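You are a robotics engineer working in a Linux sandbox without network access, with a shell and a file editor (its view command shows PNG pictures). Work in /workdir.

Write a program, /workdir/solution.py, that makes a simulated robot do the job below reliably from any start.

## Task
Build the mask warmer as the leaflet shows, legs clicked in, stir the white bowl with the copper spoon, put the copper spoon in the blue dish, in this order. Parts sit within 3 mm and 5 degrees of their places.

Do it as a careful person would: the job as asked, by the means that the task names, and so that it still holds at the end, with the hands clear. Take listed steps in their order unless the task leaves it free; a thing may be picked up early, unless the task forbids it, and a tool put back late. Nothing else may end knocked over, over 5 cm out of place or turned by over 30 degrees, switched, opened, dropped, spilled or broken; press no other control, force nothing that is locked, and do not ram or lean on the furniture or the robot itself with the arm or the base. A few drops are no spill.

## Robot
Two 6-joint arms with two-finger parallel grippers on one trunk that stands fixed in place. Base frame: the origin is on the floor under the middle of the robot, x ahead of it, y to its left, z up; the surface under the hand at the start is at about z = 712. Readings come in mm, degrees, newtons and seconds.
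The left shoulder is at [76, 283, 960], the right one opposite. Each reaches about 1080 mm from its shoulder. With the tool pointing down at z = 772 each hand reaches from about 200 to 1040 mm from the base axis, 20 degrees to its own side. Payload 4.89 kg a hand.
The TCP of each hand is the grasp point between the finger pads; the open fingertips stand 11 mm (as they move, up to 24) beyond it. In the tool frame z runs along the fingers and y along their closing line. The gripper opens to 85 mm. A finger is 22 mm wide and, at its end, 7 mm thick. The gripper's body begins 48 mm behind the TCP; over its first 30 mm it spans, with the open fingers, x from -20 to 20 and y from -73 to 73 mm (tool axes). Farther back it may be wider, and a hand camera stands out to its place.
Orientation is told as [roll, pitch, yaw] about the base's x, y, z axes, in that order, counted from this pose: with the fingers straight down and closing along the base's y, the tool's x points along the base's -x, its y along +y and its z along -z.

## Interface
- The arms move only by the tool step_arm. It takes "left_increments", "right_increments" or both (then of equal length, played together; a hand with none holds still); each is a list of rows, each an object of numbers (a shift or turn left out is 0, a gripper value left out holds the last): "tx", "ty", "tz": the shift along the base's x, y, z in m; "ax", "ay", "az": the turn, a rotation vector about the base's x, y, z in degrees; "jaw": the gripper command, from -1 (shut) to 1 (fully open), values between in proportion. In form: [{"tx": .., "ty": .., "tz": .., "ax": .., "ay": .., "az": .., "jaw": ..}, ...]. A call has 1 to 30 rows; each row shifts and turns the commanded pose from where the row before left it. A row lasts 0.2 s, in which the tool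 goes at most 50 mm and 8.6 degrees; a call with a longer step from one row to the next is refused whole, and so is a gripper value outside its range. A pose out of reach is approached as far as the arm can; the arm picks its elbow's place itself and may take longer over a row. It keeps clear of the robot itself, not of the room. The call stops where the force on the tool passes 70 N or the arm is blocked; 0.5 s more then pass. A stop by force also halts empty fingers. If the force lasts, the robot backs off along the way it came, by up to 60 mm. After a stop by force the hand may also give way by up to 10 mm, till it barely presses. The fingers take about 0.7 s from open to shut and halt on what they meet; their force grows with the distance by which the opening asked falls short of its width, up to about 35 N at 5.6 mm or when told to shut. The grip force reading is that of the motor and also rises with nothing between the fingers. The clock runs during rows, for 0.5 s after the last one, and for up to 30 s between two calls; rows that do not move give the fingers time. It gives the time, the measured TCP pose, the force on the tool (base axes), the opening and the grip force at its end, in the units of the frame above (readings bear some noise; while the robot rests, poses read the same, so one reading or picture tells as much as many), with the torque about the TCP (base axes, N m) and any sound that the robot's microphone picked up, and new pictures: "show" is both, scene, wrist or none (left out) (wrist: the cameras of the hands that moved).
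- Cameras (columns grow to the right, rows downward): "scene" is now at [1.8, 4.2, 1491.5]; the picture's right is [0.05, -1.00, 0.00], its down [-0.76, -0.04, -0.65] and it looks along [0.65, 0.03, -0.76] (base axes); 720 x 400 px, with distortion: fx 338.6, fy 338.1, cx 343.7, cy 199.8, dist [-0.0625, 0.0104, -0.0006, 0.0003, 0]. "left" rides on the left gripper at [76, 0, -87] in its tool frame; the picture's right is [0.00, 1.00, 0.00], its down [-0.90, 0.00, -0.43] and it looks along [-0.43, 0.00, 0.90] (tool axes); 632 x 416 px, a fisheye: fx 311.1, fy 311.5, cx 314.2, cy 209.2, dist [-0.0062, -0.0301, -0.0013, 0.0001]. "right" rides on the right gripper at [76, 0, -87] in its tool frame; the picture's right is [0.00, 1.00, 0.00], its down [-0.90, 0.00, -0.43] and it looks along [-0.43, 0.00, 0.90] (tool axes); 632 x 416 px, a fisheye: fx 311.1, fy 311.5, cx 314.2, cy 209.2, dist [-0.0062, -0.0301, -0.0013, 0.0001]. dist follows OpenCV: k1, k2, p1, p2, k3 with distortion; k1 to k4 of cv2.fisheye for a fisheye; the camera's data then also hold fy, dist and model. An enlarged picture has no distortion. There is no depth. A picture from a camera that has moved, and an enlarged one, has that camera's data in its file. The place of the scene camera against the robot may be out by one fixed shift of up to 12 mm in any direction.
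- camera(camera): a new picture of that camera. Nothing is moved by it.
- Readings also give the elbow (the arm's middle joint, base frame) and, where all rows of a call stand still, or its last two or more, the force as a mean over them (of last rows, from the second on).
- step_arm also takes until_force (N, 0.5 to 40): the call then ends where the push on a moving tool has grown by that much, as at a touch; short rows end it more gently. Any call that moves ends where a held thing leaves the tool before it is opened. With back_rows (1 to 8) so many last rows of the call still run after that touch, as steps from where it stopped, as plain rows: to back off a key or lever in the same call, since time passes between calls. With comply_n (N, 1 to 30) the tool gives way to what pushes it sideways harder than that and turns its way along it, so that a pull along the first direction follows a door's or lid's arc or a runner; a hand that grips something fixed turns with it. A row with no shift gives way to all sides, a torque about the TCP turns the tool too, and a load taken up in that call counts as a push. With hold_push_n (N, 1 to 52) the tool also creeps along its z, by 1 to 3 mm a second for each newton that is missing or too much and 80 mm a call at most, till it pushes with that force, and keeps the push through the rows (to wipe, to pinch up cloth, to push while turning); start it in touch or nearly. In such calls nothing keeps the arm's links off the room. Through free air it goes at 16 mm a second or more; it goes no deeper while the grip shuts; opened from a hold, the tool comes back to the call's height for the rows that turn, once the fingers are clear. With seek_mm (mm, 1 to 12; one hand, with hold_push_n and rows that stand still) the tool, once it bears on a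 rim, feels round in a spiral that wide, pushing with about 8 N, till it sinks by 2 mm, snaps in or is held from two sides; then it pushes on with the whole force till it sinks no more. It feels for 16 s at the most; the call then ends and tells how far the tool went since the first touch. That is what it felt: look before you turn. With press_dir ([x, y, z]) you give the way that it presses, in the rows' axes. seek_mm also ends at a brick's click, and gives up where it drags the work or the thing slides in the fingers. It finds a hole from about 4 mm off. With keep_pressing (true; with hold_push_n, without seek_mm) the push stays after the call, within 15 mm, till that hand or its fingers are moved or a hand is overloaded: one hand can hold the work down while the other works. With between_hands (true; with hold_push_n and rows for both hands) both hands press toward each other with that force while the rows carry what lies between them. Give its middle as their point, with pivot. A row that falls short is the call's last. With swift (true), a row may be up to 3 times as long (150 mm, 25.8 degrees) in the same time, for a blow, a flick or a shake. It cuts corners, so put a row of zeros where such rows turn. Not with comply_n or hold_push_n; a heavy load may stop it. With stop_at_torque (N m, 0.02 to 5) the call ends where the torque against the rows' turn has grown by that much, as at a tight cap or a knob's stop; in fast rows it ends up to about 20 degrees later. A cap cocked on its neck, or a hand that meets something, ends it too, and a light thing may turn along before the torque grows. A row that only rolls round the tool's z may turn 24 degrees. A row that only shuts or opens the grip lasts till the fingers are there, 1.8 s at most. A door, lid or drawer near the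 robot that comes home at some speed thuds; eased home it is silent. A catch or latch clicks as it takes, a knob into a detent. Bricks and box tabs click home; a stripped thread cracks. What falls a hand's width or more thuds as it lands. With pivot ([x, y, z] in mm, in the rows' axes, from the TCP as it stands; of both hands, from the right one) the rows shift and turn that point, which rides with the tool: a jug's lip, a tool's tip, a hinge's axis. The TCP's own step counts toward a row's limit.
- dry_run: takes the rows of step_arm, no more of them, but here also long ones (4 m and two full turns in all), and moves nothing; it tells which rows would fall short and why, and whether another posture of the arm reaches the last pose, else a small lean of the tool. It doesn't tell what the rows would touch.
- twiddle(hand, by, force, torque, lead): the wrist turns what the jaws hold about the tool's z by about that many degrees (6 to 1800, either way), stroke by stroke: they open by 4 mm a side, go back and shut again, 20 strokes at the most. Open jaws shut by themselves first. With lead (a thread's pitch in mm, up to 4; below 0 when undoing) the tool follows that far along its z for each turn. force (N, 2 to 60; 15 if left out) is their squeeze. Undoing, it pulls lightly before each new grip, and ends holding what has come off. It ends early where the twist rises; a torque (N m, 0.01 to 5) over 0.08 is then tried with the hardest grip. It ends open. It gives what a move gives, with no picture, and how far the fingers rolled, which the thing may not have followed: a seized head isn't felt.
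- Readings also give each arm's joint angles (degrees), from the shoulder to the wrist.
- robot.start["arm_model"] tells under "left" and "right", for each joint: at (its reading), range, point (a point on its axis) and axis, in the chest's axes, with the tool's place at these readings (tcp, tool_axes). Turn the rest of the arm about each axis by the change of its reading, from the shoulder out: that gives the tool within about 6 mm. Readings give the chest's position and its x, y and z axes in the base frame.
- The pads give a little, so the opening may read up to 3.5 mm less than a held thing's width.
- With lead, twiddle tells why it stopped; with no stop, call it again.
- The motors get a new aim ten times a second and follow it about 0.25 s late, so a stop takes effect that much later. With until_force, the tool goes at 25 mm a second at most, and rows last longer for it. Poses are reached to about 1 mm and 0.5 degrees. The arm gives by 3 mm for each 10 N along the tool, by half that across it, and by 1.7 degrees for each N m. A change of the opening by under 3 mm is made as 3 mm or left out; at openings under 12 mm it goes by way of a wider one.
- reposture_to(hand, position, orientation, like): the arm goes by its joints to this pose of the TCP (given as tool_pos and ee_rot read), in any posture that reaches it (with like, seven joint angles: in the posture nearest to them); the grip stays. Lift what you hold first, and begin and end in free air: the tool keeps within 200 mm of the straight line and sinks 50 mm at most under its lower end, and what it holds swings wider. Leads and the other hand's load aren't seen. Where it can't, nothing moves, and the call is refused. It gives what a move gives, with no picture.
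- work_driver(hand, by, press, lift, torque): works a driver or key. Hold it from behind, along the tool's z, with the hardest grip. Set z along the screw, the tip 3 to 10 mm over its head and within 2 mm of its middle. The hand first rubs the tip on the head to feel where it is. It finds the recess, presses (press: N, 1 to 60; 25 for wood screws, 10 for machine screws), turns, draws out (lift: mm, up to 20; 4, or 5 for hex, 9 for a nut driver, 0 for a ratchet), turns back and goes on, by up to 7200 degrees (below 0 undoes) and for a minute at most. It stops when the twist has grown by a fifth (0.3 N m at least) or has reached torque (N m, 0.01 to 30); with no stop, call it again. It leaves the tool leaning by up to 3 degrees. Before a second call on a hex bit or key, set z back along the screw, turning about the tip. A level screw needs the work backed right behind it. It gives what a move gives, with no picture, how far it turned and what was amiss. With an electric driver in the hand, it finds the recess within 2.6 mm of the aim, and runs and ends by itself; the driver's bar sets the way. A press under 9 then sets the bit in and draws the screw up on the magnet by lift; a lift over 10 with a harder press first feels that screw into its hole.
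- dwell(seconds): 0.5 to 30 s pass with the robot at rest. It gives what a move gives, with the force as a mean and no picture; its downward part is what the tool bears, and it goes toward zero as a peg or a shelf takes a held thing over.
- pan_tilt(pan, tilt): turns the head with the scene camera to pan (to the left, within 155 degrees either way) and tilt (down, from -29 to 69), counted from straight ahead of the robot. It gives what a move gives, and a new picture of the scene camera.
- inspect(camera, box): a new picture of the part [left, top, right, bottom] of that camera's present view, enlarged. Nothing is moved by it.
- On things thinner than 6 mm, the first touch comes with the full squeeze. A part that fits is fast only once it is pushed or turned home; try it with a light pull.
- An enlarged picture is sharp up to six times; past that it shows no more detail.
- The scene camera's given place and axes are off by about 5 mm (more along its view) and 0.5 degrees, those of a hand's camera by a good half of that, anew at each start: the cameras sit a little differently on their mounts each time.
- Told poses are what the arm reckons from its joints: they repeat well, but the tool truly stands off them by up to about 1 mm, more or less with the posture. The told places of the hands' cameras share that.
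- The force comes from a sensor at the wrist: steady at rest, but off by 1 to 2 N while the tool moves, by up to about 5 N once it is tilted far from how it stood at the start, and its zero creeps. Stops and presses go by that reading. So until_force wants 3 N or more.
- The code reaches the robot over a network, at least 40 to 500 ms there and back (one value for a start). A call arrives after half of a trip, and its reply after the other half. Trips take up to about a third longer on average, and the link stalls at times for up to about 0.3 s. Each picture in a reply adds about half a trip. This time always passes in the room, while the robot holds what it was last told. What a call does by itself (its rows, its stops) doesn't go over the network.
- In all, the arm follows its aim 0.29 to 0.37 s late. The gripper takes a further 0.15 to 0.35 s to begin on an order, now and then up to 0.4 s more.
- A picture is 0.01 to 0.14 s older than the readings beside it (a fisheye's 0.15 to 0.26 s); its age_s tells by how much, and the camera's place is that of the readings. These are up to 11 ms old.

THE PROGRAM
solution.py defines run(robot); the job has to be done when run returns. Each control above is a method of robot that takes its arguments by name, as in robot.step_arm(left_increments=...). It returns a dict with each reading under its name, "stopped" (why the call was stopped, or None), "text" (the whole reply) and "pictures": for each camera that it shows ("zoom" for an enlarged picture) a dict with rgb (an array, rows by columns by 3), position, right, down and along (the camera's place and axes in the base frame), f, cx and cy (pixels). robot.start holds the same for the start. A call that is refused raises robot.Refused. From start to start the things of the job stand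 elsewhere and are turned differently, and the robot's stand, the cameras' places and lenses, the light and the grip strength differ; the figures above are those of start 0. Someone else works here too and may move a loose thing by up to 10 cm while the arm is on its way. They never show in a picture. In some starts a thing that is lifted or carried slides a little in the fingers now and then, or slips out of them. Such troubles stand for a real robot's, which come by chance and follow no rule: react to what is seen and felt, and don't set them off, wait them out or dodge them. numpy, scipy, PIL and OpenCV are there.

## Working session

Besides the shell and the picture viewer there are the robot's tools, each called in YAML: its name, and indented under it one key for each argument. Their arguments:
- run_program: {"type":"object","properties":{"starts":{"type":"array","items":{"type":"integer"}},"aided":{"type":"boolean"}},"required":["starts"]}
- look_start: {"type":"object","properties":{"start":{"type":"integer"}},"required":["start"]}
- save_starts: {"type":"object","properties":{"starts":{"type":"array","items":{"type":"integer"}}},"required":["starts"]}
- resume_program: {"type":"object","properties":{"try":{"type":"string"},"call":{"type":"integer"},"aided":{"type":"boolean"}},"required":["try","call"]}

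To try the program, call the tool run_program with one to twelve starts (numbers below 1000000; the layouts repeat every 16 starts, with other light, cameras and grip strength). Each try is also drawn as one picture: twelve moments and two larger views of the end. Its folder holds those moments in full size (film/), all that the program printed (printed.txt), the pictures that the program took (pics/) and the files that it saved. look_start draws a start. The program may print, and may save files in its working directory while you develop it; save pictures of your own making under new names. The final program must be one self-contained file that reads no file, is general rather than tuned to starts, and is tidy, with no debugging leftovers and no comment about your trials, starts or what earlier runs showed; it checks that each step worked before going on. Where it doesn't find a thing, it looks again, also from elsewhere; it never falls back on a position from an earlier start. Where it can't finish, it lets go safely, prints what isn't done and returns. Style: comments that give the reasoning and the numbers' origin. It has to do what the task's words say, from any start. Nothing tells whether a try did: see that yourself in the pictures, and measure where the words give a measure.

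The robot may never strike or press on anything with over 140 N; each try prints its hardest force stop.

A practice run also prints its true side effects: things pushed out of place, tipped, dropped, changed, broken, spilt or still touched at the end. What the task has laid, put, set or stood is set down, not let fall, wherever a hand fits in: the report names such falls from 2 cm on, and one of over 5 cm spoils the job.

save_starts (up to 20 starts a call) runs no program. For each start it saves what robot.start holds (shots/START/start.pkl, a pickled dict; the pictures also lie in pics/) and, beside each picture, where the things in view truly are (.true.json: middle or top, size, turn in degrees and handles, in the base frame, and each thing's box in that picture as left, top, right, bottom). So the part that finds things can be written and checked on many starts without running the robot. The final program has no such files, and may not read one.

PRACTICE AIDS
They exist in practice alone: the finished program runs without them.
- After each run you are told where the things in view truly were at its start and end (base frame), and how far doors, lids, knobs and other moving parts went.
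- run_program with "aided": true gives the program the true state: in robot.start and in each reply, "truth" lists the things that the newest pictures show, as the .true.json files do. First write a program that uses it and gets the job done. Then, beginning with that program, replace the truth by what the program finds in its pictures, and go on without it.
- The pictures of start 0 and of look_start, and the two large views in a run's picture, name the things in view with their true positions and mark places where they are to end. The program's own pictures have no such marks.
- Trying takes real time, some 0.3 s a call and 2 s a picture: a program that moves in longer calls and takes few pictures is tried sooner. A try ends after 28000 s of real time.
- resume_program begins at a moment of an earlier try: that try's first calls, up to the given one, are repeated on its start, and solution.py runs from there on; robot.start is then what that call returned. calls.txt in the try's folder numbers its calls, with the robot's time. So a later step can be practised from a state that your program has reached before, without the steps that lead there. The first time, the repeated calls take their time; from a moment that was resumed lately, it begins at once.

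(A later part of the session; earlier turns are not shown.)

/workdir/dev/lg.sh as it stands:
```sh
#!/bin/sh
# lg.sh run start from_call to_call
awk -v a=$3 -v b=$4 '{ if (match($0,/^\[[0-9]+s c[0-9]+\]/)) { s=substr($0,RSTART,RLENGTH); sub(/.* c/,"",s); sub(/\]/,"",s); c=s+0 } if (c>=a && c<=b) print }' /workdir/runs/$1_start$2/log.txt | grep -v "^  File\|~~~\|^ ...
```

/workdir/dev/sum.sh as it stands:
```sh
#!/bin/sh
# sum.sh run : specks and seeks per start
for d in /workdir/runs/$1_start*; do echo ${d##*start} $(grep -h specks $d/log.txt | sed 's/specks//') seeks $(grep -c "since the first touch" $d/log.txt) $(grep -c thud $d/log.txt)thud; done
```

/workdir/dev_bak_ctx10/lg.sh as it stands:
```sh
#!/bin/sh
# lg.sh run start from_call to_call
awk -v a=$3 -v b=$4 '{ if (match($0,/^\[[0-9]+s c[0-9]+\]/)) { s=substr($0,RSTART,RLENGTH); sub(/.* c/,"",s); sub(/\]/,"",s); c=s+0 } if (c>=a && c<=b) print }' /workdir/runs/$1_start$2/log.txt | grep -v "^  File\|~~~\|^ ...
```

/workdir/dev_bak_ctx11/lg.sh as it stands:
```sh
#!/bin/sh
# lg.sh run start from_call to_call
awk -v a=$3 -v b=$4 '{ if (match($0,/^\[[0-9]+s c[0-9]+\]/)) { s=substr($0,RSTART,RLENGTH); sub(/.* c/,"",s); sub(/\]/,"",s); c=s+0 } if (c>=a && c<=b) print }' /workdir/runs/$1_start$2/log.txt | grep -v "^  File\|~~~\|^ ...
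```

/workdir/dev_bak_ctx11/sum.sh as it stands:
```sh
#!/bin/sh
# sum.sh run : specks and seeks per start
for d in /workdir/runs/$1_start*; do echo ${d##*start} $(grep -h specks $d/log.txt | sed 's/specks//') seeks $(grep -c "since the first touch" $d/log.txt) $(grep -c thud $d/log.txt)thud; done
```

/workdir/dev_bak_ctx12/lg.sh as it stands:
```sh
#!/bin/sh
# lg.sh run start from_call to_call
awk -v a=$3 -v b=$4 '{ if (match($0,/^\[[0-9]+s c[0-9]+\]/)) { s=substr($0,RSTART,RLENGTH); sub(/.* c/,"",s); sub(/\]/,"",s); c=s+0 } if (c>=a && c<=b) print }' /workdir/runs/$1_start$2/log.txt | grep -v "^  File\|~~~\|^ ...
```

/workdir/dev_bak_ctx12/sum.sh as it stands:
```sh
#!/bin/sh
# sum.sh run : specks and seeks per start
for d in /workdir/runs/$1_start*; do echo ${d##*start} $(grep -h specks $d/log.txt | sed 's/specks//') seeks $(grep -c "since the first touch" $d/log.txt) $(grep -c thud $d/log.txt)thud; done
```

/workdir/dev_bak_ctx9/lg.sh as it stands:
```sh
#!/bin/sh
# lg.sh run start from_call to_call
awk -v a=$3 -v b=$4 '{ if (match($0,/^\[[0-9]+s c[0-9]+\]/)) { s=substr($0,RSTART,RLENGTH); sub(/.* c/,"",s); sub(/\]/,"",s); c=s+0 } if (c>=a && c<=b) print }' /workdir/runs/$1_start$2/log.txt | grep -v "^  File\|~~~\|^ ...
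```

run_program:
  starts: [185,186,187,188,189,190,191,192,193,194,195,196]

```text
start 185: the program ran to its end; ended at 1038 s after 382 calls; force stops 0; side effects: none; picture: runs/067_start185/film.png
truly, at the start (base frame, mm): red candle cup middle [364.0, -101.0, 727.0], turned 2.0 degrees; beeswax candle middle [446.0, -68.0, 732.0], turned -54.0 degrees; warming plate middle [820.0, 42.0, 721.0], turned -74.0 degrees; white bowl middle [545.0, -258.0, 744.0], turned 34.0 degrees; brass leg middle [759.0, 237.0, 765.0], turned -36.0 degrees; brass leg middle [729.0, 196.0, 765.0], turned -36.0 degrees; brass leg middle [699.0, 156.0, 765.0], turned -36.0 degrees; brass leg middle [670.0, 116.0, 765.0], turned -36.0 degrees; copper spoon middle [515.0, 52.0, 720.0], turned 64.0 degrees; blue dish top [324.0, -249.0, 715.0], turned -38.0 degrees; warmer base middle [626.0, -75.0, 722.0], turned -135.0 degrees; leaflet middle [867.0, -258.0, 845.0], turned -132.0 degrees; blue dish middle [324.0, -249.0, 719.0], turned -38.0 degrees; flat oil bottle middle [371.0, -460.0, 721.0], turned -55.0 degrees; wrapped shea bar middle [305.0, -404.0, 722.0], turned -127.0 degrees; leg block middle [714.0, 176.0, 722.0], turned -126.0 degrees
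truly, at the end (base frame, mm): red candle cup middle [626.0, -76.0, 734.0], turned 18.0 degrees; beeswax candle middle [626.0, -76.0, 743.0], turned -34.0 degrees; warming plate middle [627.0, -76.0, 807.0], turned -45.0 degrees; white bowl middle [627.0, -76.0, 835.0], turned 48.0 degrees; brass leg middle [553.0, -75.0, 766.0], turned -60.0 degrees; brass leg middle [627.0, -2.0, 766.0], turned -76.0 degrees; brass leg middle [627.0, -149.0, 766.0], turned -77.0 degrees; copper spoon middle [324.0, -247.0, 724.0], turned 143.0 degrees; blue dish top [324.0, -249.0, 715.0], turned -38.0 degrees; second window handle middle [661.0, -723.0, 1077.0], turned to 0.0 degrees (shut 0.0, open 90.0); pink gift box left front ear middle [266.0, -606.0, 713.0], turned to -0.0 degrees (shut 90.0, open 0.0)
truly, parts that move: second window handle turns from 0 (shut) to 90 (open) degrees: 0 at the start, 0 to 0 on the way, 0 at the end; pink gift box left front ear turns from 90 (shut) to 0 (open) degrees: -0 at the start, -0 to -0 on the way, -0 at the end; pink gift box inner wall turns from 90 (shut) to 0 (open) degrees: 0 at the start, 0 to 0 on the way, 0 at the end; pink gift box wall top turns from 90 (shut) to 0 (open) degrees: -0 at the start, -0 to -0 on the way, -0 at the end
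cpu 218 ['[598s c254] the spoon has slipped out or turned over', '[604s c258] the spoon has slipped out or turned over', '[742s c294] the fingers did not shut on the spoon', '[837s c321] the fingers did not shut on the spoon'] | The job is done.

start 186: the program ran to its end; ended at 745 s after 270 calls; force stops 0; side effects: none; picture: runs/067_start186/film.png
truly, at the start (base frame, mm): red candle cup middle [508.0, -147.0, 727.0], turned -2.0 degrees; beeswax candle middle [447.0, -203.0, 732.0], turned 143.0 degrees; warming plate middle [829.0, 1.0, 721.0], turned 165.0 degrees; white bowl middle [581.0, -288.0, 744.0], turned 46.0 degrees; brass leg middle [796.0, 226.0, 765.0], turned -31.0 degrees; brass leg middle [770.0, 183.0, 765.0], turned -31.0 degrees; brass leg middle [744.0, 140.0, 765.0], turned -31.0 degrees; brass leg middle [718.0, 97.0, 765.0], turned -31.0 degrees; copper spoon middle [589.0, -28.0, 720.0], turned 41.0 degrees; blue dish top [435.0, -330.0, 715.0], turned -41.0 degrees; leaflet middle [831.0, -346.0, 845.0], turned -128.0 degrees; leg block middle [757.0, 162.0, 722.0], turned -121.0 degrees; second window handle middle [732.0, -794.0, 1077.0], turned to 0.0 degrees (shut 0.0, open 90.0); warmer base middle [697.0, -146.0, 722.0], turned -135.0 degrees; blue dish middle [435.0, -330.0, 719.0], turned -41.0 degrees; flat oil bottle middle [441.0, -531.0, 721.0], turned -55.0 degrees
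truly, at the end (base frame, mm): red candle cup middle [697.0, -145.0, 734.0], turned 13.0 degrees; beeswax candle middle [697.0, -146.0, 743.0], turned 158.0 degrees; warming plate middle [697.0, -145.0, 807.0], turned 135.0 degrees; white bowl middle [697.0, -145.0, 835.0], turned 60.0 degrees; brass leg middle [624.0, -146.0, 766.0], turned -60.0 degrees; brass leg middle [697.0, -72.0, 766.0], turned -77.0 degrees; brass leg middle [697.0, -219.0, 766.0], turned -76.0 degrees; copper spoon middle [437.0, -330.0, 724.0], turned -42.0 degrees; blue dish top [435.0, -330.0, 715.0], turned -41.0 degrees; pink gift box left front ear middle [336.0, -677.0, 713.0], turned to -0.0 degrees (shut 90.0, open 0.0); pink gift box wall top middle [276.0, -581.0, 713.0], turned to -0.0 degrees (shut 90.0, open 0.0); pink gift box inner wall middle [295.0, -562.0, 713.0], turned to 0.0 degrees (shut 90.0, open 0.0); pink gift box front wall middle [257.0, -600.0, 713.0], turned to -0.0 degrees (shut 90.0, open 0.0); second window handle middle [732.0, -794.0, 1077.0], turned to 0.0 degrees (shut 0.0, open 90.0)
truly, parts that move: second window handle turns from 0 (shut) to 90 (open) degrees: 0 at the start, 0 to 0 on the way, 0 at the end; pink gift box left front ear turns from 90 (shut) to 0 (open) degrees: -0 at the start, -0 to -0 on the way, -0 at the end; pink gift box wall top turns from 90 (shut) to 0 (open) degrees: -0 at the start, -0 to -0 on the way, -0 at the end; pink gift box inner wall turns from 90 (shut) to 0 (open) degrees: 0 at the start, 0 to 0 on the way, 0 at the end; pink gift box front wall turns from 90 (shut) to 0 (open) degrees: -0 at the start, -0 to -0 on the way, -0 at the end
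cpu 64 [] | The job is done.

start 187: the program ran to its end; ended at 770 s after 300 calls; force stops 0; side effects: none; picture: runs/067_start187/film.png
truly, at the start (base frame, mm): red candle cup middle [701.0, 137.0, 727.0], turned 115.0 degrees; beeswax candle middle [605.0, -158.0, 732.0], turned 97.0 degrees; warming plate middle [1019.0, 161.0, 721.0], turned -64.0 degrees; white bowl middle [717.0, -220.0, 744.0], turned -47.0 degrees; brass leg middle [881.0, 272.0, 765.0], turned -52.0 degrees; brass leg middle [841.0, 242.0, 765.0], turned -52.0 degrees; brass leg middle [802.0, 211.0, 765.0], turned -52.0 degrees; brass leg middle [762.0, 181.0, 765.0], turned -52.0 degrees; copper spoon middle [572.0, -8.0, 720.0], turned -143.0 degrees; blue dish top [488.0, -209.0, 715.0], turned -43.0 degrees; blue dish middle [488.0, -209.0, 719.0], turned -43.0 degrees; wrapped shea bar middle [446.0, -333.0, 722.0], turned -127.0 degrees; honey tin middle [383.0, -276.0, 722.0], turned -135.0 degrees; flat oil bottle middle [512.0, -389.0, 721.0], turned -55.0 degrees; leg block middle [821.0, 226.0, 722.0], turned -142.0 degrees
truly, at the end (base frame, mm): red candle cup middle [767.0, -5.0, 734.0], turned 114.0 degrees; beeswax candle middle [767.0, -4.0, 743.0], turned 112.0 degrees; warming plate middle [768.0, -3.0, 807.0], turned -135.0 degrees; white bowl middle [769.0, -4.0, 835.0], turned -62.0 degrees; brass leg middle [694.0, -4.0, 766.0], turned -79.0 degrees; brass leg middle [768.0, 69.0, 766.0], turned -63.0 degrees; brass leg middle [768.0, -78.0, 766.0], turned -79.0 degrees; brass leg middle [841.0, -4.0, 766.0], turned -64.0 degrees; copper spoon middle [483.0, -214.0, 724.0], turned 137.0 degrees; blue dish top [488.0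, -209.0, 715.0], turned -43.0 degrees; pink gift box left side middle [338.0, -605.0, 713.0], turned to 0.0 degrees (shut 90.0, open 0.0); pink gift box left back ear middle [271.0, -672.0, 713.0], turned to 0.0 degrees (shut 90.0, open 0.0)
truly, parts that move: pink gift box left side turns from 90 (shut) to 0 (open) degrees: 0 at the start, 0 to 0 on the way, 0 at the end; pink gift box left back ear turns from 90 (shut) to 0 (open) degrees: 0 at the start, 0 to 0 on the way, 0 at the end; pink gift box right front ear turns from 90 (shut) to 0 (open) degrees: -0 at the start, -0 to -0 on the way, -0 at the end; pink gift box inner wall turns from 90 (shut) to 0 (open) degrees: 0 at the start, 0 to 0 on the way, 0 at the end; pink gift box wall top turns from 90 (shut) to 0 (open) degrees: -0 at the start, -0 to -0 on the way, -0 at the end; pink gift box front wall turns from 90 (shut) to 0 (open) degrees: -0 at the start, -0 to -0 on the way, -0 at the end
cpu 94 [] | The job is done.

start 188: the program ran to its end; ended at 623 s after 272 calls; force stops 0; side effects: none; picture: runs/067_start188/film.png
truly, at the start (base frame, mm): red candle cup middle [538.0, 78.0, 727.0], turned 156.0 degrees; beeswax candle middle [586.0, -28.0, 732.0], turned -114.0 degrees; warming plate middle [965.0, 187.0, 721.0], turned -45.0 degrees; white bowl middle [684.0, -110.0, 744.0], turned 173.0 degrees; brass leg middle [912.0, 399.0, 765.0], turned -27.0 degrees; brass leg middle [889.0, 354.0, 765.0], turned -27.0 degrees; brass leg middle [866.0, 310.0, 765.0], turned -27.0 degrees; brass leg middle [843.0, 266.0, 765.0], turned -27.0 degrees; copper spoon middle [668.0, 203.0, 720.0], turned -110.0 degrees; blue dish top [486.0, -116.0, 715.0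], turned -47.0 degrees; blue dish middle [486.0, -116.0, 719.0], turned -47.0 degrees; wrapped shea bar middle [446.0, -262.0, 722.0], turned -127.0 degrees; honey tin middle [383.0, -206.0, 722.0], turned -135.0 degrees; flat oil bottle middle [512.0, -318.0, 721.0], turned -55.0 degrees; pink gift box inner wall middle [366.0, -349.0, 713.0], turned to 0.0 degrees (shut 90.0, open 0.0)
truly, at the end (base frame, mm): red candle cup middle [767.0, 65.0, 734.0], turned 171.0 degrees; beeswax candle middle [767.0, 64.0, 743.0], turned -97.0 degrees; warming plate middle [767.0, 66.0, 807.0], turned -134.0 degrees; white bowl middle [766.0, 65.0, 835.0], turned -171.0 degrees; brass leg middle [693.0, 65.0, 766.0], turned -42.0 degrees; brass leg middle [766.0, 139.0, 766.0], turned -62.0 degrees; brass leg middle [767.0, -8.0, 766.0], turned -62.0 degrees; brass leg middle [840.0, 66.0, 766.0], turned -61.0 degrees; copper spoon middle [486.0, -114.0, 724.0], turned 133.0 degrees; blue dish top [486.0, -116.0, 715.0], turned -47.0 degrees; pink gift box left back ear middle [271.0, -601.0, 713.0], turned to 0.0 degrees (shut 90.0, open 0.0); pink gift box left side middle [338.0, -534.0, 713.0], turned to 0.0 degrees (shut 90.0, open 0.0)
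truly, parts that move: pink gift box inner wall turns from 90 (shut) to 0 (open) degrees: 0 at the start, 0 to 0 on the way, 0 at the end; pink gift box left back ear turns from 90 (shut) to 0 (open) degrees: 0 at the start, 0 to 0 on the way, 0 at the end; pink gift box left side turns from 90 (shut) to 0 (open) degrees: 0 at the start, 0 to 0 on the way, 0 at the end; pink gift box right front ear turns from 90 (shut) to 0 (open) degrees: -0 at the start, -0 to -0 on the way, -0 at the end; pink gift box wall top turns from 90 (shut) to 0 (open) degrees: -0 at the start, -0 to -0 on the way, -0 at the end
cpu 71 [] | The job is done.

start 189: the program ran to its end; ended at 731 s after 311 calls; force stops 0; side effects: none; picture: runs/067_start189/film.png
truly, at the start (base frame, mm): red candle cup middle [586.0, -27.0, 727.0], turned -84.0 degrees; beeswax candle middle [579.0, -226.0, 732.0], turned -135.0 degrees; warming plate middle [957.0, 68.0, 721.0], turned -103.0 degrees; white bowl middle [702.0, -264.0, 744.0], turned -30.0 degrees; brass leg middle [871.0, 288.0, 765.0], turned -25.0 degrees; brass leg middle [850.0, 243.0, 765.0], turned -25.0 degrees; brass leg middle [828.0, 197.0, 765.0], turned -25.0 degrees; brass leg middle [807.0, 152.0, 765.0], turned -25.0 degrees; copper spoon middle [684.0, 79.0, 720.0], turned 176.0 degrees; blue dish top [495.0, -288.0, 715.0], turned -52.0 degrees; blue dish middle [495.0, -288.0, 719.0], turned -52.0 degrees; leg block middle [839.0, 220.0, 722.0], turned -115.0 degrees; honey tin middle [383.0, -347.0, 722.0], turned -135.0 degrees; wrapped shea bar middle [446.0, -404.0, 722.0], turned -127.0 degrees; warmer base middle [768.0, -75.0, 722.0], turned -135.0 degrees; flat oil bottle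 middle [512.0, -460.0, 721.0], turned -55.0 degrees
truly, at the end (base frame, mm): red candle cup middle [768.0, -75.0, 734.0], turned -84.0 degrees; beeswax candle middle [767.0, -75.0, 743.0], turned -120.0 degrees; warming plate middle [768.0, -75.0, 807.0], turned -135.0 degrees; white bowl middle [770.0, -76.0, 835.0], turned -45.0 degrees; brass leg middle [694.0, -75.0, 766.0], turned -59.0 degrees; brass leg middle [768.0, -1.0, 766.0], turned -62.0 degrees; brass leg middle [768.0, -149.0, 766.0], turned -76.0 degrees; brass leg middle [842.0, -75.0, 766.0], turned -77.0 degrees; copper spoon middle [494.0, -291.0, 724.0], turned -53.0 degrees; blue dish top [495.0, -288.0, 715.0], turned -52.0 degrees; pink gift box left side middle [338.0, -675.0, 713.0], turned to 0.0 degrees (shut 90.0, open 0.0); pink gift box middle [260.0, -597.0, 713.0], turned 135.0 degrees; pink gift box left front ear middle [407.0, -606.0, 713.0], turned to -0.0 degrees (shut 90.0, open 0.0); pink gift box front wall middle [328.0, -529.0, 713.0], turned to -0.0 degrees (shut 90.0, open 0.0)
truly, parts that move: pink gift box left side turns from 90 (shut) to 0 (open) degrees: 0 at the start, 0 to 0 on the way, 0 at the end; pink gift box left front ear turns from 90 (shut) to 0 (open) degrees: -0 at the start, -0 to -0 on the way, -0 at the end; pink gift box front wall turns from 90 (shut) to 0 (open) degrees: -0 at the start, -0 to -0 on the way, -0 at the end; pink gift box inner wall turns from 90 (shut) to 0 (open) degrees: 0 at the start, 0 to 0 on the way, 0 at the end; pink gift box right front ear turns from 90 (shut) to 0 (open) degrees: -0 at the start, -0 to -0 on the way, -0 at the end; pink gift box wall top turns from 90 (shut) to 0 (open) degrees: -0 at the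 start, -0 to -0 on the way, -0 at the end
cpu 110 [] | The job is done.

start 190: the program ran to its end; ended at 650 s after 286 calls; force stops 0; side effects: none; picture: runs/067_start190/film.png
truly, at the start (base frame, mm): red candle cup middle [606.0, 62.0, 727.0], turned 113.0 degrees; beeswax candle middle [457.0, -58.0, 732.0], turned 109.0 degrees; warming plate middle [994.0, 86.0, 721.0], turned 140.0 degrees; white bowl middle [657.0, -145.0, 744.0], turned -30.0 degrees; brass leg middle [894.0, 324.0, 765.0], turned -22.0 degrees; brass leg middle [875.0, 278.0, 765.0], turned -22.0 degrees; brass leg middle [856.0, 232.0, 765.0], turned -22.0 degrees; brass leg middle [838.0, 185.0, 765.0], turned -22.0 degrees; copper spoon middle [704.0, 61.0, 720.0], turned 46.0 degrees; blue dish top [553.0, -244.0, 715.0], turned -41.0 degrees; blue dish middle [553.0, -244.0, 719.0], turned -41.0 degrees; leaflet middle [899.0, -267.0, 845.0], turned -138.0 degrees; warmer base middle [803.0, -39.0, 722.0], turned -135.0 degrees; wrapped shea bar middle [482.0, -368.0, 722.0], turned -127.0 degrees; honey tin middle [418.0, -312.0, 722.0], turned -135.0 degrees; flat oil bottle middle [548.0, -424.0, 721.0], turned -55.0 degrees
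truly, at the end (base frame, mm): red candle cup middle [803.0, -39.0, 734.0], turned 112.0 degrees; beeswax candle middle [803.0, -39.0, 743.0], turned 103.0 degrees; warming plate middle [804.0, -39.0, 807.0], turned 135.0 degrees; white bowl middle [803.0, -38.0, 835.0], turned -29.0 degrees; brass leg middle [730.0, -39.0, 766.0], turned -59.0 degrees; brass leg middle [803.0, 34.0, 766.0], turned -62.0 degrees; brass leg middle [803.0, -113.0, 766.0], turned -76.0 degrees; brass leg middle [877.0, -39.0, 766.0], turned -44.0 degrees; copper spoon middle [555.0, -248.0, 724.0], turned -42.0 degrees; blue dish top [553.0, -244.0, 715.0], turned -41.0 degrees; pink gift box left side middle [374.0, -640.0, 713.0], turned to 0.0 degrees (shut 90.0, open 0.0); pink gift box middle [296.0, -562.0, 713.0], turned 135.0 degrees; pink gift box left back ear middle [306.0, -707.0, 713.0], turned to 0.0 degrees (shut 90.0, open 0.0); pink gift box back wall middle [228.0, -629.0, 713.0], turned to -0.0 degrees (shut 90.0, open 0.0)
truly, parts that move: pink gift box left side turns from 90 (shut) to 0 (open) degrees: 0 at the start, 0 to 0 on the way, 0 at the end; pink gift box right front ear turns from 90 (shut) to 0 (open) degrees: -0 at the start, -0 to -0 on the way, -0 at the end; pink gift box inner wall turns from 90 (shut) to 0 (open) degrees: 0 at the start, 0 to 0 on the way, 0 at the end; pink gift box wall top turns from 90 (shut) to 0 (open) degrees: -0 at the start, -0 to -0 on the way, -0 at the end; pink gift box left back ear turns from 90 (shut) to 0 (open) degrees: 0 at the start, 0 to 0 on the way, 0 at the end; pink gift box back wall turns from 90 (shut) to 0 (open) degrees: -0 at the start, -0 to -0 on the way, -0 at the end
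cpu 72 ['[122s c48] the candle is no longer there'] | The job is done.

start 191: the program ran to its end; ended at 617 s after 266 calls; force stops 0; side effects: none; picture: runs/067_start191/film.png
truly, at the start (base frame, mm): red candle cup middle [489.0, 11.0, 727.0], turned -105.0 degrees; beeswax candle middle [463.0, -77.0, 732.0], turned 138.0 degrees; warming plate middle [902.0, 135.0, 721.0], turned -153.0 degrees; white bowl middle [596.0, -160.0, 744.0], turned -44.0 degrees; brass leg middle [839.0, 287.0, 765.0], turned -38.0 degrees; brass leg middle [808.0, 248.0, 765.0], turned -38.0 degrees; brass leg middle [778.0, 208.0, 765.0], turned -38.0 degrees; brass leg middle [747.0, 169.0, 765.0], turned -38.0 degrees; copper spoon middle [597.0, 103.0, 720.0], turned -132.0 degrees; blue dish top [421.0, -206.0, 715.0], turned -54.0 degrees; leg block middle [793.0, 228.0, 722.0], turned -128.0 degrees; leaflet middle [877.0, -259.0, 845.0], turned -128.0 degrees; second window handle middle [732.0, -652.0, 1077.0], turned to 0.0 degrees (shut 0.0, open 90.0); flat oil bottle middle [441.0, -389.0, 721.0], turned -55.0 degrees; blue dish middle [421.0, -206.0, 719.0], turned -54.0 degrees; wrapped shea bar middle [376.0, -333.0, 722.0], turned -127.0 degrees
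truly, at the end (base frame, mm): red candle cup middle [697.0, -4.0, 734.0], turned -105.0 degrees; beeswax candle middle [697.0, -4.0, 743.0], turned 152.0 degrees; warming plate middle [696.0, -4.0, 807.0], turned -135.0 degrees; white bowl middle [697.0, -4.0, 835.0], turned -30.0 degrees; brass leg middle [624.0, -4.0, 766.0], turned -79.0 degrees; brass leg middle [697.0, 70.0, 766.0], turned -63.0 degrees; brass leg middle [697.0, -78.0, 766.0], turned -78.0 degrees; brass leg middle [771.0, -4.0, 766.0], turned -63.0 degrees; copper spoon middle [417.0, -204.0, 724.0], turned 126.0 degrees; blue dish top [421.0, -206.0, 715.0], turned -54.0 degrees; second window handle middle [732.0, -652.0, 1077.0], turned to 0.0 degrees (shut 0.0, open 90.0); pink gift box left side middle [268.0, -604.0, 713.0], turned to 0.0 degrees (shut 90.0, open 0.0); pink gift box left front ear middle [337.0, -535.0, 713.0], turned to -0.0 degrees (shut 90.0, open 0.0)
truly, parts that move: second window handle turns from 0 (shut) to 90 (open) degrees: 0 at the start, 0 to 0 on the way, 0 at the end; pink gift box left side turns from 90 (shut) to 0 (open) degrees: 0 at the start, 0 to 0 on the way, 0 at the end; pink gift box left front ear turns from 90 (shut) to 0 (open) degrees: -0 at the start, -0 to -0 on the way, -0 at the end; pink gift box inner wall turns from 90 (shut) to 0 (open) degrees: 0 at the start, 0 to 0 on the way, 0 at the end; pink gift box wall top turns from 90 (shut) to 0 (open) degrees: -0 at the start, -0 to -0 on the way, -0 at the end
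cpu 62 [] | The job is done.

start 192: the program ran to its end; ended at 636 s after 266 calls; force stops 0; side effects: none; picture: runs/067_start192/film.png
truly, at the start (base frame, mm): red candle cup middle [580.0, -33.0, 727.0], turned 127.0 degrees; beeswax candle middle [462.0, -5.0, 732.0], turned 83.0 degrees; warming plate middle [963.0, 150.0, 721.0], turned 45.0 degrees; white bowl middle [645.0, -150.0, 744.0], turned -42.0 degrees; brass leg middle [901.0, 318.0, 765.0], turned -69.0 degrees; brass leg middle [854.0, 300.0, 765.0], turned -69.0 degrees; brass leg middle [808.0, 282.0, 765.0], turned -69.0 degrees; brass leg middle [761.0, 263.0, 765.0], turned -69.0 degrees; copper spoon middle [648.0, 102.0, 720.0], turned 61.0 degrees; blue dish top [536.0, -241.0, 715.0], turned -39.0 degrees; blue dish middle [536.0, -241.0, 719.0], turned -39.0 degrees; honey tin middle [383.0, -276.0, 722.0], turned -135.0 degrees; wrapped shea bar middle [446.0, -333.0, 722.0], turned -127.0 degrees; warmer base middle [768.0, -4.0, 722.0], turned -135.0 degrees; flat oil bottle middle [512.0, -389.0, 721.0], turned -55.0 degrees; leg block middle [831.0, 291.0, 722.0], turned -159.0 degrees
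truly, at the end (base frame, mm): red candle cup middle [767.0, -4.0, 734.0], turned 142.0 degrees; beeswax candle middle [767.0, -4.0, 743.0], turned 98.0 degrees; warming plate middle [767.0, -4.0, 807.0], turned -45.0 degrees; white bowl middle [767.0, -4.0, 835.0], turned -28.0 degrees; brass leg middle [694.0, -4.0, 766.0], turned -106.0 degrees; brass leg middle [768.0, 69.0, 766.0], turned -91.0 degrees; brass leg middle [768.0, -78.0, 766.0], turned -106.0 degrees; brass leg middle [841.0, -4.0, 766.0], turned -73.0 degrees; copper spoon middle [537.0, -243.0, 724.0], turned -39.0 degrees; blue dish top [536.0, -241.0, 715.0], turned -39.0 degrees; pink gift box left side middle [338.0, -605.0, 713.0], turned to 0.0 degrees (shut 90.0, open 0.0); pink gift box left back ear middle [271.0, -672.0, 713.0], turned to 0.0 degrees (shut 90.0, open 0.0)
truly, parts that move: pink gift box left side turns from 90 (shut) to 0 (open) degrees: 0 at the start, 0 to 0 on the way, 0 at the end; pink gift box left back ear turns from 90 (shut) to 0 (open) degrees: 0 at the start, 0 to 0 on the way, 0 at the end; pink gift box inner wall turns from 90 (shut) to 0 (open) degrees: 0 at the start, 0 to 0 on the way, 0 at the end; pink gift box wall top turns from 90 (shut) to 0 (open) degrees: -0 at the start, -0 to -0 on the way, -0 at the end
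cpu 70 [] | The job is done.

start 193: the program ran to its end; ended at 862 s after 330 calls; force stops 0; side effects: none; picture: runs/067_start193/film.png
truly, at the start (base frame, mm): red candle cup middle [525.0, 36.0, 727.0], turned 102.0 degrees; beeswax candle middle [658.0, 188.0, 732.0], turned -63.0 degrees; warming plate middle [999.0, 140.0, 721.0], turned 133.0 degrees; white bowl middle [614.0, -35.0, 744.0], turned -48.0 degrees; brass leg middle [920.0, 400.0, 765.0], turned -47.0 degrees; brass leg middle [883.0, 366.0, 765.0], turned -47.0 degrees; brass leg middle [847.0, 331.0, 765.0], turned -47.0 degrees; brass leg middle [810.0, 297.0, 765.0], turned -47.0 degrees; copper spoon middle [737.0, 166.0, 720.0], turned 45.0 degrees; blue dish top [555.0, -188.0, 715.0], turned -41.0 degrees; leg block middle [865.0, 348.0, 722.0], turned -137.0 degrees; blue dish middle [555.0, -188.0, 719.0], turned -41.0 degrees; honey tin middle [418.0, -241.0, 722.0], turned -135.0 degrees; wrapped shea bar middle [482.0, -298.0, 722.0], turned -127.0 degrees; flat oil bottle middle [547.0, -354.0, 721.0], turned -55.0 degrees; warmer base middle [803.0, 31.0, 722.0], turned -135.0 degrees
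truly, at the end (base frame, mm): red candle cup middle [803.0, 31.0, 734.0], turned 116.0 degrees; beeswax candle middle [802.0, 31.0, 743.0], turned -68.0 degrees; warming plate middle [803.0, 32.0, 807.0], turned 135.0 degrees; white bowl middle [804.0, 33.0, 835.0], turned -48.0 degrees; brass leg middle [730.0, 31.0, 766.0], turned -66.0 degrees; brass leg middle [803.0, 105.0, 766.0], turned -74.0 degrees; brass leg middle [803.0, -42.0, 766.0], turned -76.0 degrees; brass leg middle [877.0, 31.0, 766.0], turned -61.0 degrees; copper spoon middle [553.0, -188.0, 724.0], turned -42.0 degrees; blue dish top [555.0, -188.0, 715.0], turned -41.0 degrees; pink gift box left back ear middle [306.0, -636.0, 713.0], turned to 0.0 degrees (shut 90.0, open 0.0); pink gift box left side middle [374.0, -569.0, 713.0], turned to 0.0 degrees (shut 90.0, open 0.0)
truly, parts that move: pink gift box left back ear turns from 90 (shut) to 0 (open) degrees: 0 at the start, 0 to 0 on the way, 0 at the end; pink gift box left side turns from 90 (shut) to 0 (open) degrees: 0 at the start, 0 to 0 on the way, 0 at the end; pink gift box inner wall turns from 90 (shut) to 0 (open) degrees: 0 at the start, 0 to 0 on the way, 0 at the end; pink gift box right front ear turns from 90 (shut) to 0 (open) degrees: -0 at the start, -0 to -0 on the way, -0 at the end; pink gift box wall top turns from 90 (shut) to 0 (open) degrees: -0 at the start, -0 to -0 on the way, -0 at the end
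cpu 83 ['[144s c49] the candle is no longer there', '[440s c178] the leg has slid down in the fingers', '[489s c199] the leg has slid down in the fingers'] | The job is done.

start 194: the program ran to its end; ended at 900 s after 336 calls; force stops 0; side effects: none; picture: runs/067_start194/film.png
truly, at the start (base frame, mm): red candle cup middle [446.0, -98.0, 727.0], turned 139.0 degrees; beeswax candle middle [385.0, -167.0, 732.0], turned -36.0 degrees; warming plate middle [898.0, 80.0, 721.0], turned 164.0 degrees; white bowl middle [536.0, -250.0, 744.0], turned -60.0 degrees; brass leg middle [775.0, 164.0, 765.0], turned -61.0 degrees; brass leg middle [731.0, 141.0, 765.0], turned -61.0 degrees; brass leg middle [687.0, 117.0, 765.0], turned -61.0 degrees; brass leg middle [643.0, 93.0, 765.0], turned -61.0 degrees; copper spoon middle [533.0, 0.0, 720.0], turned 87.0 degrees; blue dish top [372.0, -305.0, 715.0], turned -40.0 degrees; leaflet middle [767.0, -386.0, 845.0], turned -142.0 degrees; warmer base middle [662.0, -110.0, 722.0], turned -135.0 degrees; blue dish middle [372.0, -305.0, 719.0], turned -40.0 degrees; flat oil bottle middle [406.0, -495.0, 721.0], turned -55.0 degrees; wrapped shea bar middle [340.0, -439.0, 722.0], turned -127.0 degrees; leg block middle [709.0, 129.0, 722.0], turned -151.0 degrees
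truly, at the end (base frame, mm): red candle cup middle [661.0, -106.0, 734.0], turned 152.0 degrees; beeswax candle middle [660.0, -106.0, 743.0], turned -21.0 degrees; warming plate middle [661.0, -106.0, 807.0], turned 136.0 degrees; white bowl middle [661.0, -108.0, 835.0], turned -29.0 degrees; brass leg middle [587.0, -106.0, 766.0], turned -80.0 degrees; brass leg middle [660.0, -32.0, 766.0], turned -76.0 degrees; brass leg middle [662.0, -179.0, 766.0], turned -76.0 degrees; brass leg middle [735.0, -105.0, 766.0], turned -76.0 degrees; copper spoon middle [372.0, -308.0, 724.0], turned -40.0 degrees; blue dish top [372.0, -305.0, 715.0], turned -40.0 degrees; second window handle middle [697.0, -758.0, 1077.0], turned to 0.0 degrees (shut 0.0, open 90.0); pink gift box left front ear middle [301.0, -641.0, 713.0], turned to -0.0 degrees (shut 90.0, open 0.0)
truly, parts that move: second window handle turns from 0 (shut) to 90 (open) degrees: 0 at the start, 0 to 0 on the way, 0 at the end; pink gift box left front ear turns from 90 (shut) to 0 (open) degrees: -0 at the start, -0 to -0 on the way, -0 at the end; pink gift box inner wall turns from 90 (shut) to 0 (open) degrees: 0 at the start, 0 to 0 on the way, 0 at the end; pink gift box right front ear turns from 90 (shut) to 0 (open) degrees: -0 at the start, -0 to -0 on the way, -0 at the end; pink gift box wall top turns from 90 (shut) to 0 (open) degrees: -0 at the start, -0 to -0 on the way, -0 at the end
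cpu 107 ['[531s c216] stopped in row 8 (left hand): the held thing left the tool; the'] | The job is done.

start 195: the program ran to its end; ended at 819 s after 323 calls; force stops 0; side effects: none; picture: runs/067_start195/film.png
truly, at the start (base frame, mm): red candle cup middle [593.0, -43.0, 727.0], turned 33.0 degrees; beeswax candle middle [599.0, 66.0, 732.0], turned -105.0 degrees; warming plate middle [967.0, 117.0, 721.0], turned 62.0 degrees; white bowl middle [664.0, -142.0, 744.0], turned 40.0 degrees; brass leg middle [892.0, 292.0, 765.0], turned -46.0 degrees; brass leg middle [856.0, 257.0, 765.0], turned -46.0 degrees; brass leg middle [820.0, 223.0, 765.0], turned -46.0 degrees; brass leg middle [784.0, 188.0, 765.0], turned -46.0 degrees; copper spoon middle [715.0, 69.0, 720.0], turned 37.0 degrees; blue dish top [539.0, -254.0, 715.0], turned -34.0 degrees; blue dish middle [539.0, -254.0, 719.0], turned -34.0 degrees; honey tin middle [418.0, -312.0, 722.0], turned -135.0 degrees; wrapped shea bar middle [482.0, -368.0, 722.0], turned -127.0 degrees; leg block middle [838.0, 240.0, 722.0], turned -136.0 degrees; warmer base middle [803.0, -40.0, 722.0], turned -135.0 degrees; flat oil bottle middle [547.0, -424.0, 721.0], turned -55.0 degrees
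truly, at the end (base frame, mm): red candle cup middle [800.0, -41.0, 734.0], turned 46.0 degrees; beeswax candle middle [800.0, -41.0, 743.0], turned -108.0 degrees; warming plate middle [801.0, -42.0, 807.0], turned 43.0 degrees; white bowl middle [801.0, -41.0, 835.0], turned 23.0 degrees; brass leg middle [727.0, -38.0, 766.0], turned -78.0 degrees; brass leg middle [803.0, 33.0, 766.0], turned -49.0 degrees; brass leg middle [798.0, -114.0, 766.0], turned -78.0 degrees; brass leg middle [874.0, -44.0, 766.0], turned -62.0 degrees; copper spoon middle [537.0, -255.0, 724.0], turned -34.0 degrees; blue dish top [539.0, -254.0, 715.0], turned -34.0 degrees; pink gift box left side middle [374.0, -640.0, 713.0], turned to 0.0 degrees (shut 90.0, open 0.0); pink gift box middle [295.0, -562.0, 713.0], turned 135.0 degrees; pink gift box left back ear middle [306.0, -707.0, 713.0], turned to 0.0 degrees (shut 90.0, open 0.0); pink gift box back wall middle [228.0, -629.0, 713.0], turned to -0.0 degrees (shut 90.0, open 0.0)
truly, parts that move: pink gift box left side turns from 90 (shut) to 0 (open) degrees: 0 at the start, 0 to 0 on the way, 0 at the end; pink gift box left back ear turns from 90 (shut) to 0 (open) degrees: 0 at the start, 0 to 0 on the way, 0 at the end; pink gift box back wall turns from 90 (shut) to 0 (open) degrees: -0 at the start, -0 to -0 on the way, -0 at the end; pink gift box inner wall turns from 90 (shut) to 0 (open) degrees: 0 at the start, 0 to 0 on the way, 0 at the end; pink gift box wall top turns from 90 (shut) to 0 (open) degrees: -0 at the start, -0 to -0 on the way, -0 at the end
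cpu 100 ['[314s c136] stopped in row 12 (left hand): the held thing left the tool; th'] | The job is done.

start 196: the program ran to its end; ended at 880 s after 351 calls; force stops 0; side effects: none; picture: runs/067_start196/film.png
truly, at the start (base frame, mm): red candle cup middle [501.0, -40.0, 727.0], turned -76.0 degrees; beeswax candle middle [463.0, 25.0, 732.0], turned 66.0 degrees; warming plate middle [920.0, 146.0, 721.0], turned -4.0 degrees; white bowl middle [621.0, -111.0, 744.0], turned 25.0 degrees; brass leg middle [885.0, 370.0, 765.0], turned -57.0 degrees; brass leg middle [843.0, 343.0, 765.0], turned -57.0 degrees; brass leg middle [801.0, 316.0, 765.0], turned -57.0 degrees; brass leg middle [759.0, 289.0, 765.0], turned -57.0 degrees; copper spoon middle [611.0, 160.0, 720.0], turned -120.0 degrees; blue dish top [490.0, -185.0, 715.0], turned -42.0 degrees; blue dish middle [490.0, -185.0, 719.0], turned -42.0 degrees; wrapped shea bar middle [411.0, -298.0, 722.0], turned -127.0 degrees; honey tin middle [347.0, -241.0, 722.0], turned -135.0 degrees; flat oil bottle middle [477.0, -354.0, 721.0], turned -55.0 degrees; warmer base middle [733.0, 31.0, 722.0], turned -135.0 degrees; leg block middle [822.0, 329.0, 722.0], turned -147.0 degrees
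truly, at the end (base frame, mm): red candle cup middle [732.0, 31.0, 734.0], turned -63.0 degrees; beeswax candle middle [733.0, 31.0, 743.0], turned 94.0 degrees; warming plate middle [732.0, 32.0, 807.0], turned -45.0 degrees; white bowl middle [732.0, 31.0, 835.0], turned 40.0 degrees; brass leg middle [659.0, 31.0, 766.0], turned -89.0 degrees; brass leg middle [733.0, 105.0, 766.0], turned -74.0 degrees; brass leg middle [733.0, -43.0, 766.0], turned -90.0 degrees; copper spoon middle [488.0, -184.0, 724.0], turned 139.0 degrees; blue dish top [490.0, -185.0, 715.0], turned -42.0 degrees; pink gift box left side middle [303.0, -569.0, 713.0], turned to 0.0 degrees (shut 90.0, open 0.0); second window handle middle [767.0, -617.0, 1077.0], turned to 0.0 degrees (shut 0.0, open 90.0); pink gift box left back ear middle [235.0, -636.0, 713.0], turned to 0.0 degrees (shut 90.0, open 0.0)
truly, parts that move: pink gift box left side turns from 90 (shut) to 0 (open) degrees: 0 at the start, 0 to 0 on the way, 0 at the end; second window handle turns from 0 (shut) to 90 (open) degrees: 0 at the start, 0 to 0 on the way, 0 at the end; pink gift box left back ear turns from 90 (shut) to 0 (open) degrees: 0 at the start, 0 to 0 on the way, 0 at the end; pink gift box inner wall turns from 90 (shut) to 0 (open) degrees: 0 at the start, 0 to 0 on the way, 0 at the end; pink gift box wall top turns from 90 (shut) to 0 (open) degrees: -0 at the start, -0 to -0 on the way, -0 at the end
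cpu 139 ['[89s c27] the cup is no longer there', '[219s c81] the candle does not sit in its place', '[656s c284] the spoon has slid down in the fingers'] | The job is done.
```

```bash
cd /workdir/dev; ./sum.sh 067 | cut -c1-110; ./lg.sh 067 185 246 345 170 | grep -v "ranked\|borne"
```

```text
185 before 0.268 [-0.1 -0.4] after 0.0 w 11.6 [ 0.2 -0.5] seeks 0 0thud
186 before 0.268 [-0.2 -0.8] after 0.004 w 12.0 [-0.1 -0.9] seeks 0 0thud
187 before 0.26 [0.5 0.8] after 0.0 w 12.0 [0.5 0.7] seeks 1 0thud
188 before 0.254 [-0.4 -1. ] after 0.0 w 12.0 [-0.4 -1. ] seeks 2 0thud
189 before 0.272 [ 0.6 -1.6] after 0.0 w 12.1 [ 0.7 -1.6] seeks 0 0thud
190 before 0.272 [0.6 1.1] after 0.0 w 11.6 [0.7 1. ] seeks 0 0thud
191 before 0.258 [ 0.2 -0.6] after 0.0 w 11.9 [ 0.1 -0.5] seeks 0 0thud
192 before 0.259 [ 0.9 -0.1] after 0.0 w 11.9 [ 0.9 -0.1] seeks 0 0thud
193 before 0.265 [ 1.1 -0.3] after 0.0 w 12.1 [ 1.1 -0.6] seeks 0 0thud
194 before 0.255 [-0.7 -1.2] after 0.0 w 12.0 [-0.6 -1.1] seeks 2 0thud
195 before 0.259 [1.1 0. ] after 0.0 w 12.0 [1.2 0.1] seeks 1 0thud
196 before 0.269 [-1. 0.4] after 0.0 w 12.1 [-0.7 0.3] seeks 0 0thud
[591s c250] #70 confirm bowl ok (627.9,-76.5,803.0 y16.6 t0.0) d=[0.2 0.1 0. ] r=[0. 0. 2.1] ag=0.94/178 col=0.92
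 specks after 0.0 w 11.6 [ 0.2 -0.5]
[591s c252] bring [-55. 734. 16.]
[598s c254] #71 confirm dish ok (323.7,-248.0,712.0 y142.2 t0.0) d=[0.2 2.1 0. ] r=[0. 0. 0.] ag=0.86/88 col=1.00
[598s c254] TROUBLE the spoon has slipped out or turned over
Trouble (lay the spoon in the dish): the spoon has slipped out or turned over
[600s c255] [367.3, -284.6, 761.9] w 1.9 g 31.8 F [1.1, 0.4, -1.1] []
[602s c256] bring [-55. 733. 16.]
[604s c258] #72 confirm dish ok (323.7,-248.0,712.0 y142.1 t0.0) d=[-0. -0. 0.] r=[ 0. 0. -0.2] ag=0.88/88 col=1.00
[604s c258] TROUBLE the spoon has slipped out or turned over
Trouble (lay the spoon in the dish): the spoon has slipped out or turned over
[606s c259] [366.7, -282.2, 761.8] w 1.9 g 31.4 F [1.0, 0.5, -0.1] []
[608s c260] lay_down (516.4,51.6,712.0 y64.8 t0.0)
[617s c262] creep (True, ([ 0.3, -0. , 27.6]), [0.4, -0.3, 0.2], '(516.5,51.8,724.9 y65.2 t0.3)')
[629s c267] #73 spot dish ok (323.6,-250.0,712.0 y142.2 t0.0) d=[-0. -0.6 0. ] r=[0. 0. 0.2] ag=0.86/182 col=1.00
[668s c276] seek ('spoon', '(538.8,34.2,713.8 y52.8 t20.9)')
[668s c276] make_room spoon
[715s c285] seek ('spoon', '(541.1,30.1,712.0 y50.0 t0.0)')
[715s c285] make_room spoon
[715s c285] pick ('spoon', '(541.1,30.1,712.0 y50.0 t0.0)', ([-15., 500., 60.]), [[-0.64, -0.08, -0.76], [-38.23, 1.47, 26.9]], 'camx', np.float64(-0.8))
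[732s c288] #94 confirm spoon ok (542.0,29.1,712.0 y49.0 t0.0) d=[ 0.9 -1. 0. ] r=[ 0. 0. -1.] ag=0.91/64 col=0.96
[737s c290] creep (False, ([0.4, 0.2, 0.2]), [0.6, 0.5, 0.5], '')
[738s c291] creep (True, ([0.5, 0.1, 3.8]), [0.6, 0.8, 1.3], '')
[738s c292] #95 pick spoon ok (541.2,29.6,712.0 y49.3 t0.0) d=[-0.8 0.5 0. ] r=[0. 0. 0.3] ag=0.83/58 col=1.00
[740s c293] [516.2, 1.3, 738.7] w 2.4 g 32.2 F [0.2, 0.9, 0.5] []
[742s c294] TROUBLE the fingers did not shut on the spoon
Trouble (lay the spoon in the dish): the fingers did not shut on the spoon
[758s c299] #96 spot dish ok (323.7,-250.3,712.0 y142.2 t0.0) d=[ 0.1 -0.3 0. ] r=[0. 0. 0.2] ag=0.84/182 col=1.00
[797s c308] seek ('spoon', '(529.6,39.1,711.3 y70.6 t19.9)')
[797s c308] make_room spoon
[811s c311] #109 spot spoon ok (534.4,37.4,711.3 y68.3 t0.0) d=[-0.7 -0.4 0. ] r=[ 0. 0. -2.] ag=0.62/130 col=0.78
[811s c311] make_room spoon
[811s c311] pick ('spoon', '(534.4,37.4,711.3 y68.3 t0.0)', ([-18., 454., -93.]), [[-0.5, -0.08, -0.86], [-40.85, 1.53, 27.81]], 'camx', np.float64(0.9))
[827s c315] #110 confirm spoon ok (531.7,34.1,711.3 y66.6 t0.0) d=[-2.7 -3.3 0. ] r=[ 0. 0. -1.7] ag=0.75/95 col=0.04
[831s c317] creep (False, ([-0.3, -0.3, -0.6]), [0.1, 0.2, 0.9], '')
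[833s c318] creep (True, ([0.5, 0.7, 4.4]), [-0.2, 0.3, 1.5], '')
[833s c319] #111 pick spoon ok (531.2,32.7,711.3 y66.4 t0.0) d=[-0.6 -1.5 0. ] r=[ 0. 0. -0.1] ag=0.70/102 col=0.92
[835s c320] [514.6, -2.2, 739.5] w 2.4 g 32.2 F [0.1, -0.3, 1.4] []
[837s c321] TROUBLE the fingers did not shut on the spoon
Trouble (lay the spoon in the dish): the fingers did not shut on the spoon
[849s c325] #112 spot dish ok (323.7,-250.2,712.0 y142.2 t0.0) d=[-0. 0.1 0. ] r=[0. 0. 0.2] ag=0.84/182 col=1.00
[890s c334] seek ('spoon', '(517.4,41.8,712.1 y86.6 t17.2)')
[890s c334] make_room spoon
[890s c334] pick ('spoon', '(517.4,41.8,712.1 y86.6 t17.2)', ([-23., 517., -70.]), [[-0.17, -0.09, -0.98], [-26.82, 1.59, 27.16]], 'camx', np.float64(1.0))
[907s c337] #125 confirm spoon ok (517.6,41.6,712.1 y87.1 t17.2) d=[ 0.2 -0.2 0. ] r=[0. 0. 0.5] ag=0.91/112 col=0.86
[912s c339] creep (False, ([-0.3, 0.4, -0.6]), [0.3, -0.1, 0.4], '')
[913s c340] creep (True, ([-0. , 0.4, 5.6]), [0.8, 0.1, 1.1], '')
[913s c341] #126 pick spoon ok (517.2,41.6,712.1 y86.2 t17.2) d=[-0.4 0.1 0. ] r=[ 0. -0. -0.9] ag=0.71/112 col=0.67
[915s c342] [522.8, 15.3, 740.6] w 10.5 g 37.9 F [0.6, 0.2, -0.2] []
[918s c344] #127 check_load spoon ok (516.9,41.1,740.3 y87.1 t17.0) d=[-0.1 -0.5 -1.7] r=[-1.2 -0.3 0.9] ag=0.75/91 col=0.68
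 in hand spoon [-0.1 -0.5 -1.7] [-0.4 -1.3 -0.6] w 10.5 slide 1.2
[918s c344] lay_down (405.3,-126.0,712.0 y120.0 t0.0)
```

```bash
cd /workdir/dev; ./lg.sh 067 196 66 100 170 | grep -v "ranked\|borne"; echo; ./lg.sh 067 194 214 240 150 | grep -v "ranked\|borne" | head -12
```

```text
[192s c67] creep (False, ([ 0. , 0.1, -0.4]), [-1.2, -0.6, 0.3], '')
[192s c68] #33 pick candle ok (464.6,24.0,712.0 y1.1 t0.0) d=[ 0. -0.2 0. ] r=[0. 0. 1.1] ag=0.98/121 col=0.00
[195s c69] [464.5, 24.1, 763.0] w 37.6 g 38.3 F [-1.0, -0.5, 0.5] []
[198s c71] #34 check_load candle ok (464.6,24.3,742.8 y-0.0 t0.7) d=[-0. 0.1 0.5] r=[-0.1 -0.7 -0. ] ag=0.99/96 col=0.06
 in hand candle [-0. 0.1 0.5] [-0.2 -0.6 -0. ] w 37.6 slide 0.7
[198s c71] bring [-20. 672. 5.]
[203s c73] #35 confirm cup ok (733.7,31.1,719.0 y15.5 t0.0) d=[-0.6 -0. 0. ] r=[0. 0. 0.2] ag=0.95/102 col=0.58
[203s c74] #36 check_load candle ok (734.7,31.2,764.5 y15.4 t0.3) d=[-0.1 -0. 0.6] r=[ 0.1 0.3 -0. ] ag=0.97/97 col=0.77
 in hand candle [-0.1 -0. 0.6] [-0. 0.3 -0. ] w 37.6 slide 0.6
[207s c75] line_up [ 0.1 0. 31.1]
[211s c76] creep (True, ([-0.6, 0.3, 4.3]), [-1.1, 0.0, 0.0], '(733.2,31.4,724.3 y15.4 t0.3)')
[219s c81] #37 check_seated candle ok (732.2,32.0,726.2 y15.3 t0.4) d=[-1.4 0.8 3.2] r=[ 0. 0.4 -0. ] ag=0.99/90 col=0.00
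[219s c81] TROUBLE the candle does not sit in its place
Trouble (set the candle in the cup): the candle does not sit in its place
[228s c86] #38 spot base ok (734.8,31.7,712.0 y45.4 t0.0) d=[-0.2 -0.3 0. ] r=[ 0. 0. -0.4] ag=0.86/323 col=1.00
[228s c87] #39 confirm cup ok (734.5,32.1,719.0 y15.8 t0.0) d=[-0.3 -0.1 0. ] r=[0. 0. 0.4] ag=0.77/153 col=0.29
[257s c98] seek ('candle', '(733.0,31.8,725.5 y3.3 t0.5)')
[257s c98] pick ('candle', '(733.0,31.8,725.5 y3.3 t0.5)', ([-20., 666., -7.]), [[0.0, 0.0, -1.0], [0.0, 0.0, 51.15]], 'camx', np.float64(-0.9))

[526s c214] #58 pick plate ok (898.5,79.6,712.2 y74.1 t0.0) d=[ 0.2 -0.2 0. ] r=[0. 0. 0.] ag=0.95/341 col=1.00
[528s c215] [895.6, 135.1, 742.8] w 4.8 g 36.8 F [0.6, 0.9, 1.7] []
[531s c216] [895.0, 135.2, 771.9] w 0.0 g 31.3 F [0.1, -0.1, 0.8] ['stopped in row 8 (left hand): the held thing left the tool; the commanded pose is 
[531s c216] TROUBLE stopped in row 8 (left hand): the held thing left the tool; the commanded pose is now the measured one
Trouble (lay the plate on the legs): stopped in row 8 (left hand): the held thing left the tool; the commanded pose is now the measured one
[532s c217] [895.0, 135.2, 772.2] w 0.0 g 31.4 F [0.3, 0.2, 0.6] []
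[558s c227] seek ('plate', '(897.9,80.6,712.2 y74.5 t0.0)')
[558s c227] pick ('plate', '(897.9,80.6,712.2 y74.5 t0.0)', ([-10., 744., 11.]), [[0.03, -0.12, -0.99], [52.78, 17.93, 30.24]], 'camx', np.float64(-0.
[564s c230] #63 confirm plate ok (898.0,80.9,712.2 y74.6 t0.0) d=[0.2 0.3 0. ] r=[0. 0. 0.1] ag=0.95/408 col=1.00
[569s c232] creep (False, ([-0.4, 0.1, 0.2]), [0.3, 0.8, 0.7], '')
[571s c233] creep (True, ([-0.1, 0.1, 4.1]), [0.0, 0.6, 0.7], '')
[571s c234] #64 pick plate ok (897.9,81.0,712.2 y74.6 t0.0) d=[-0.1 0.1 0. ] r=[0. 0. 0.] ag=0.96/341 col=1.00
```

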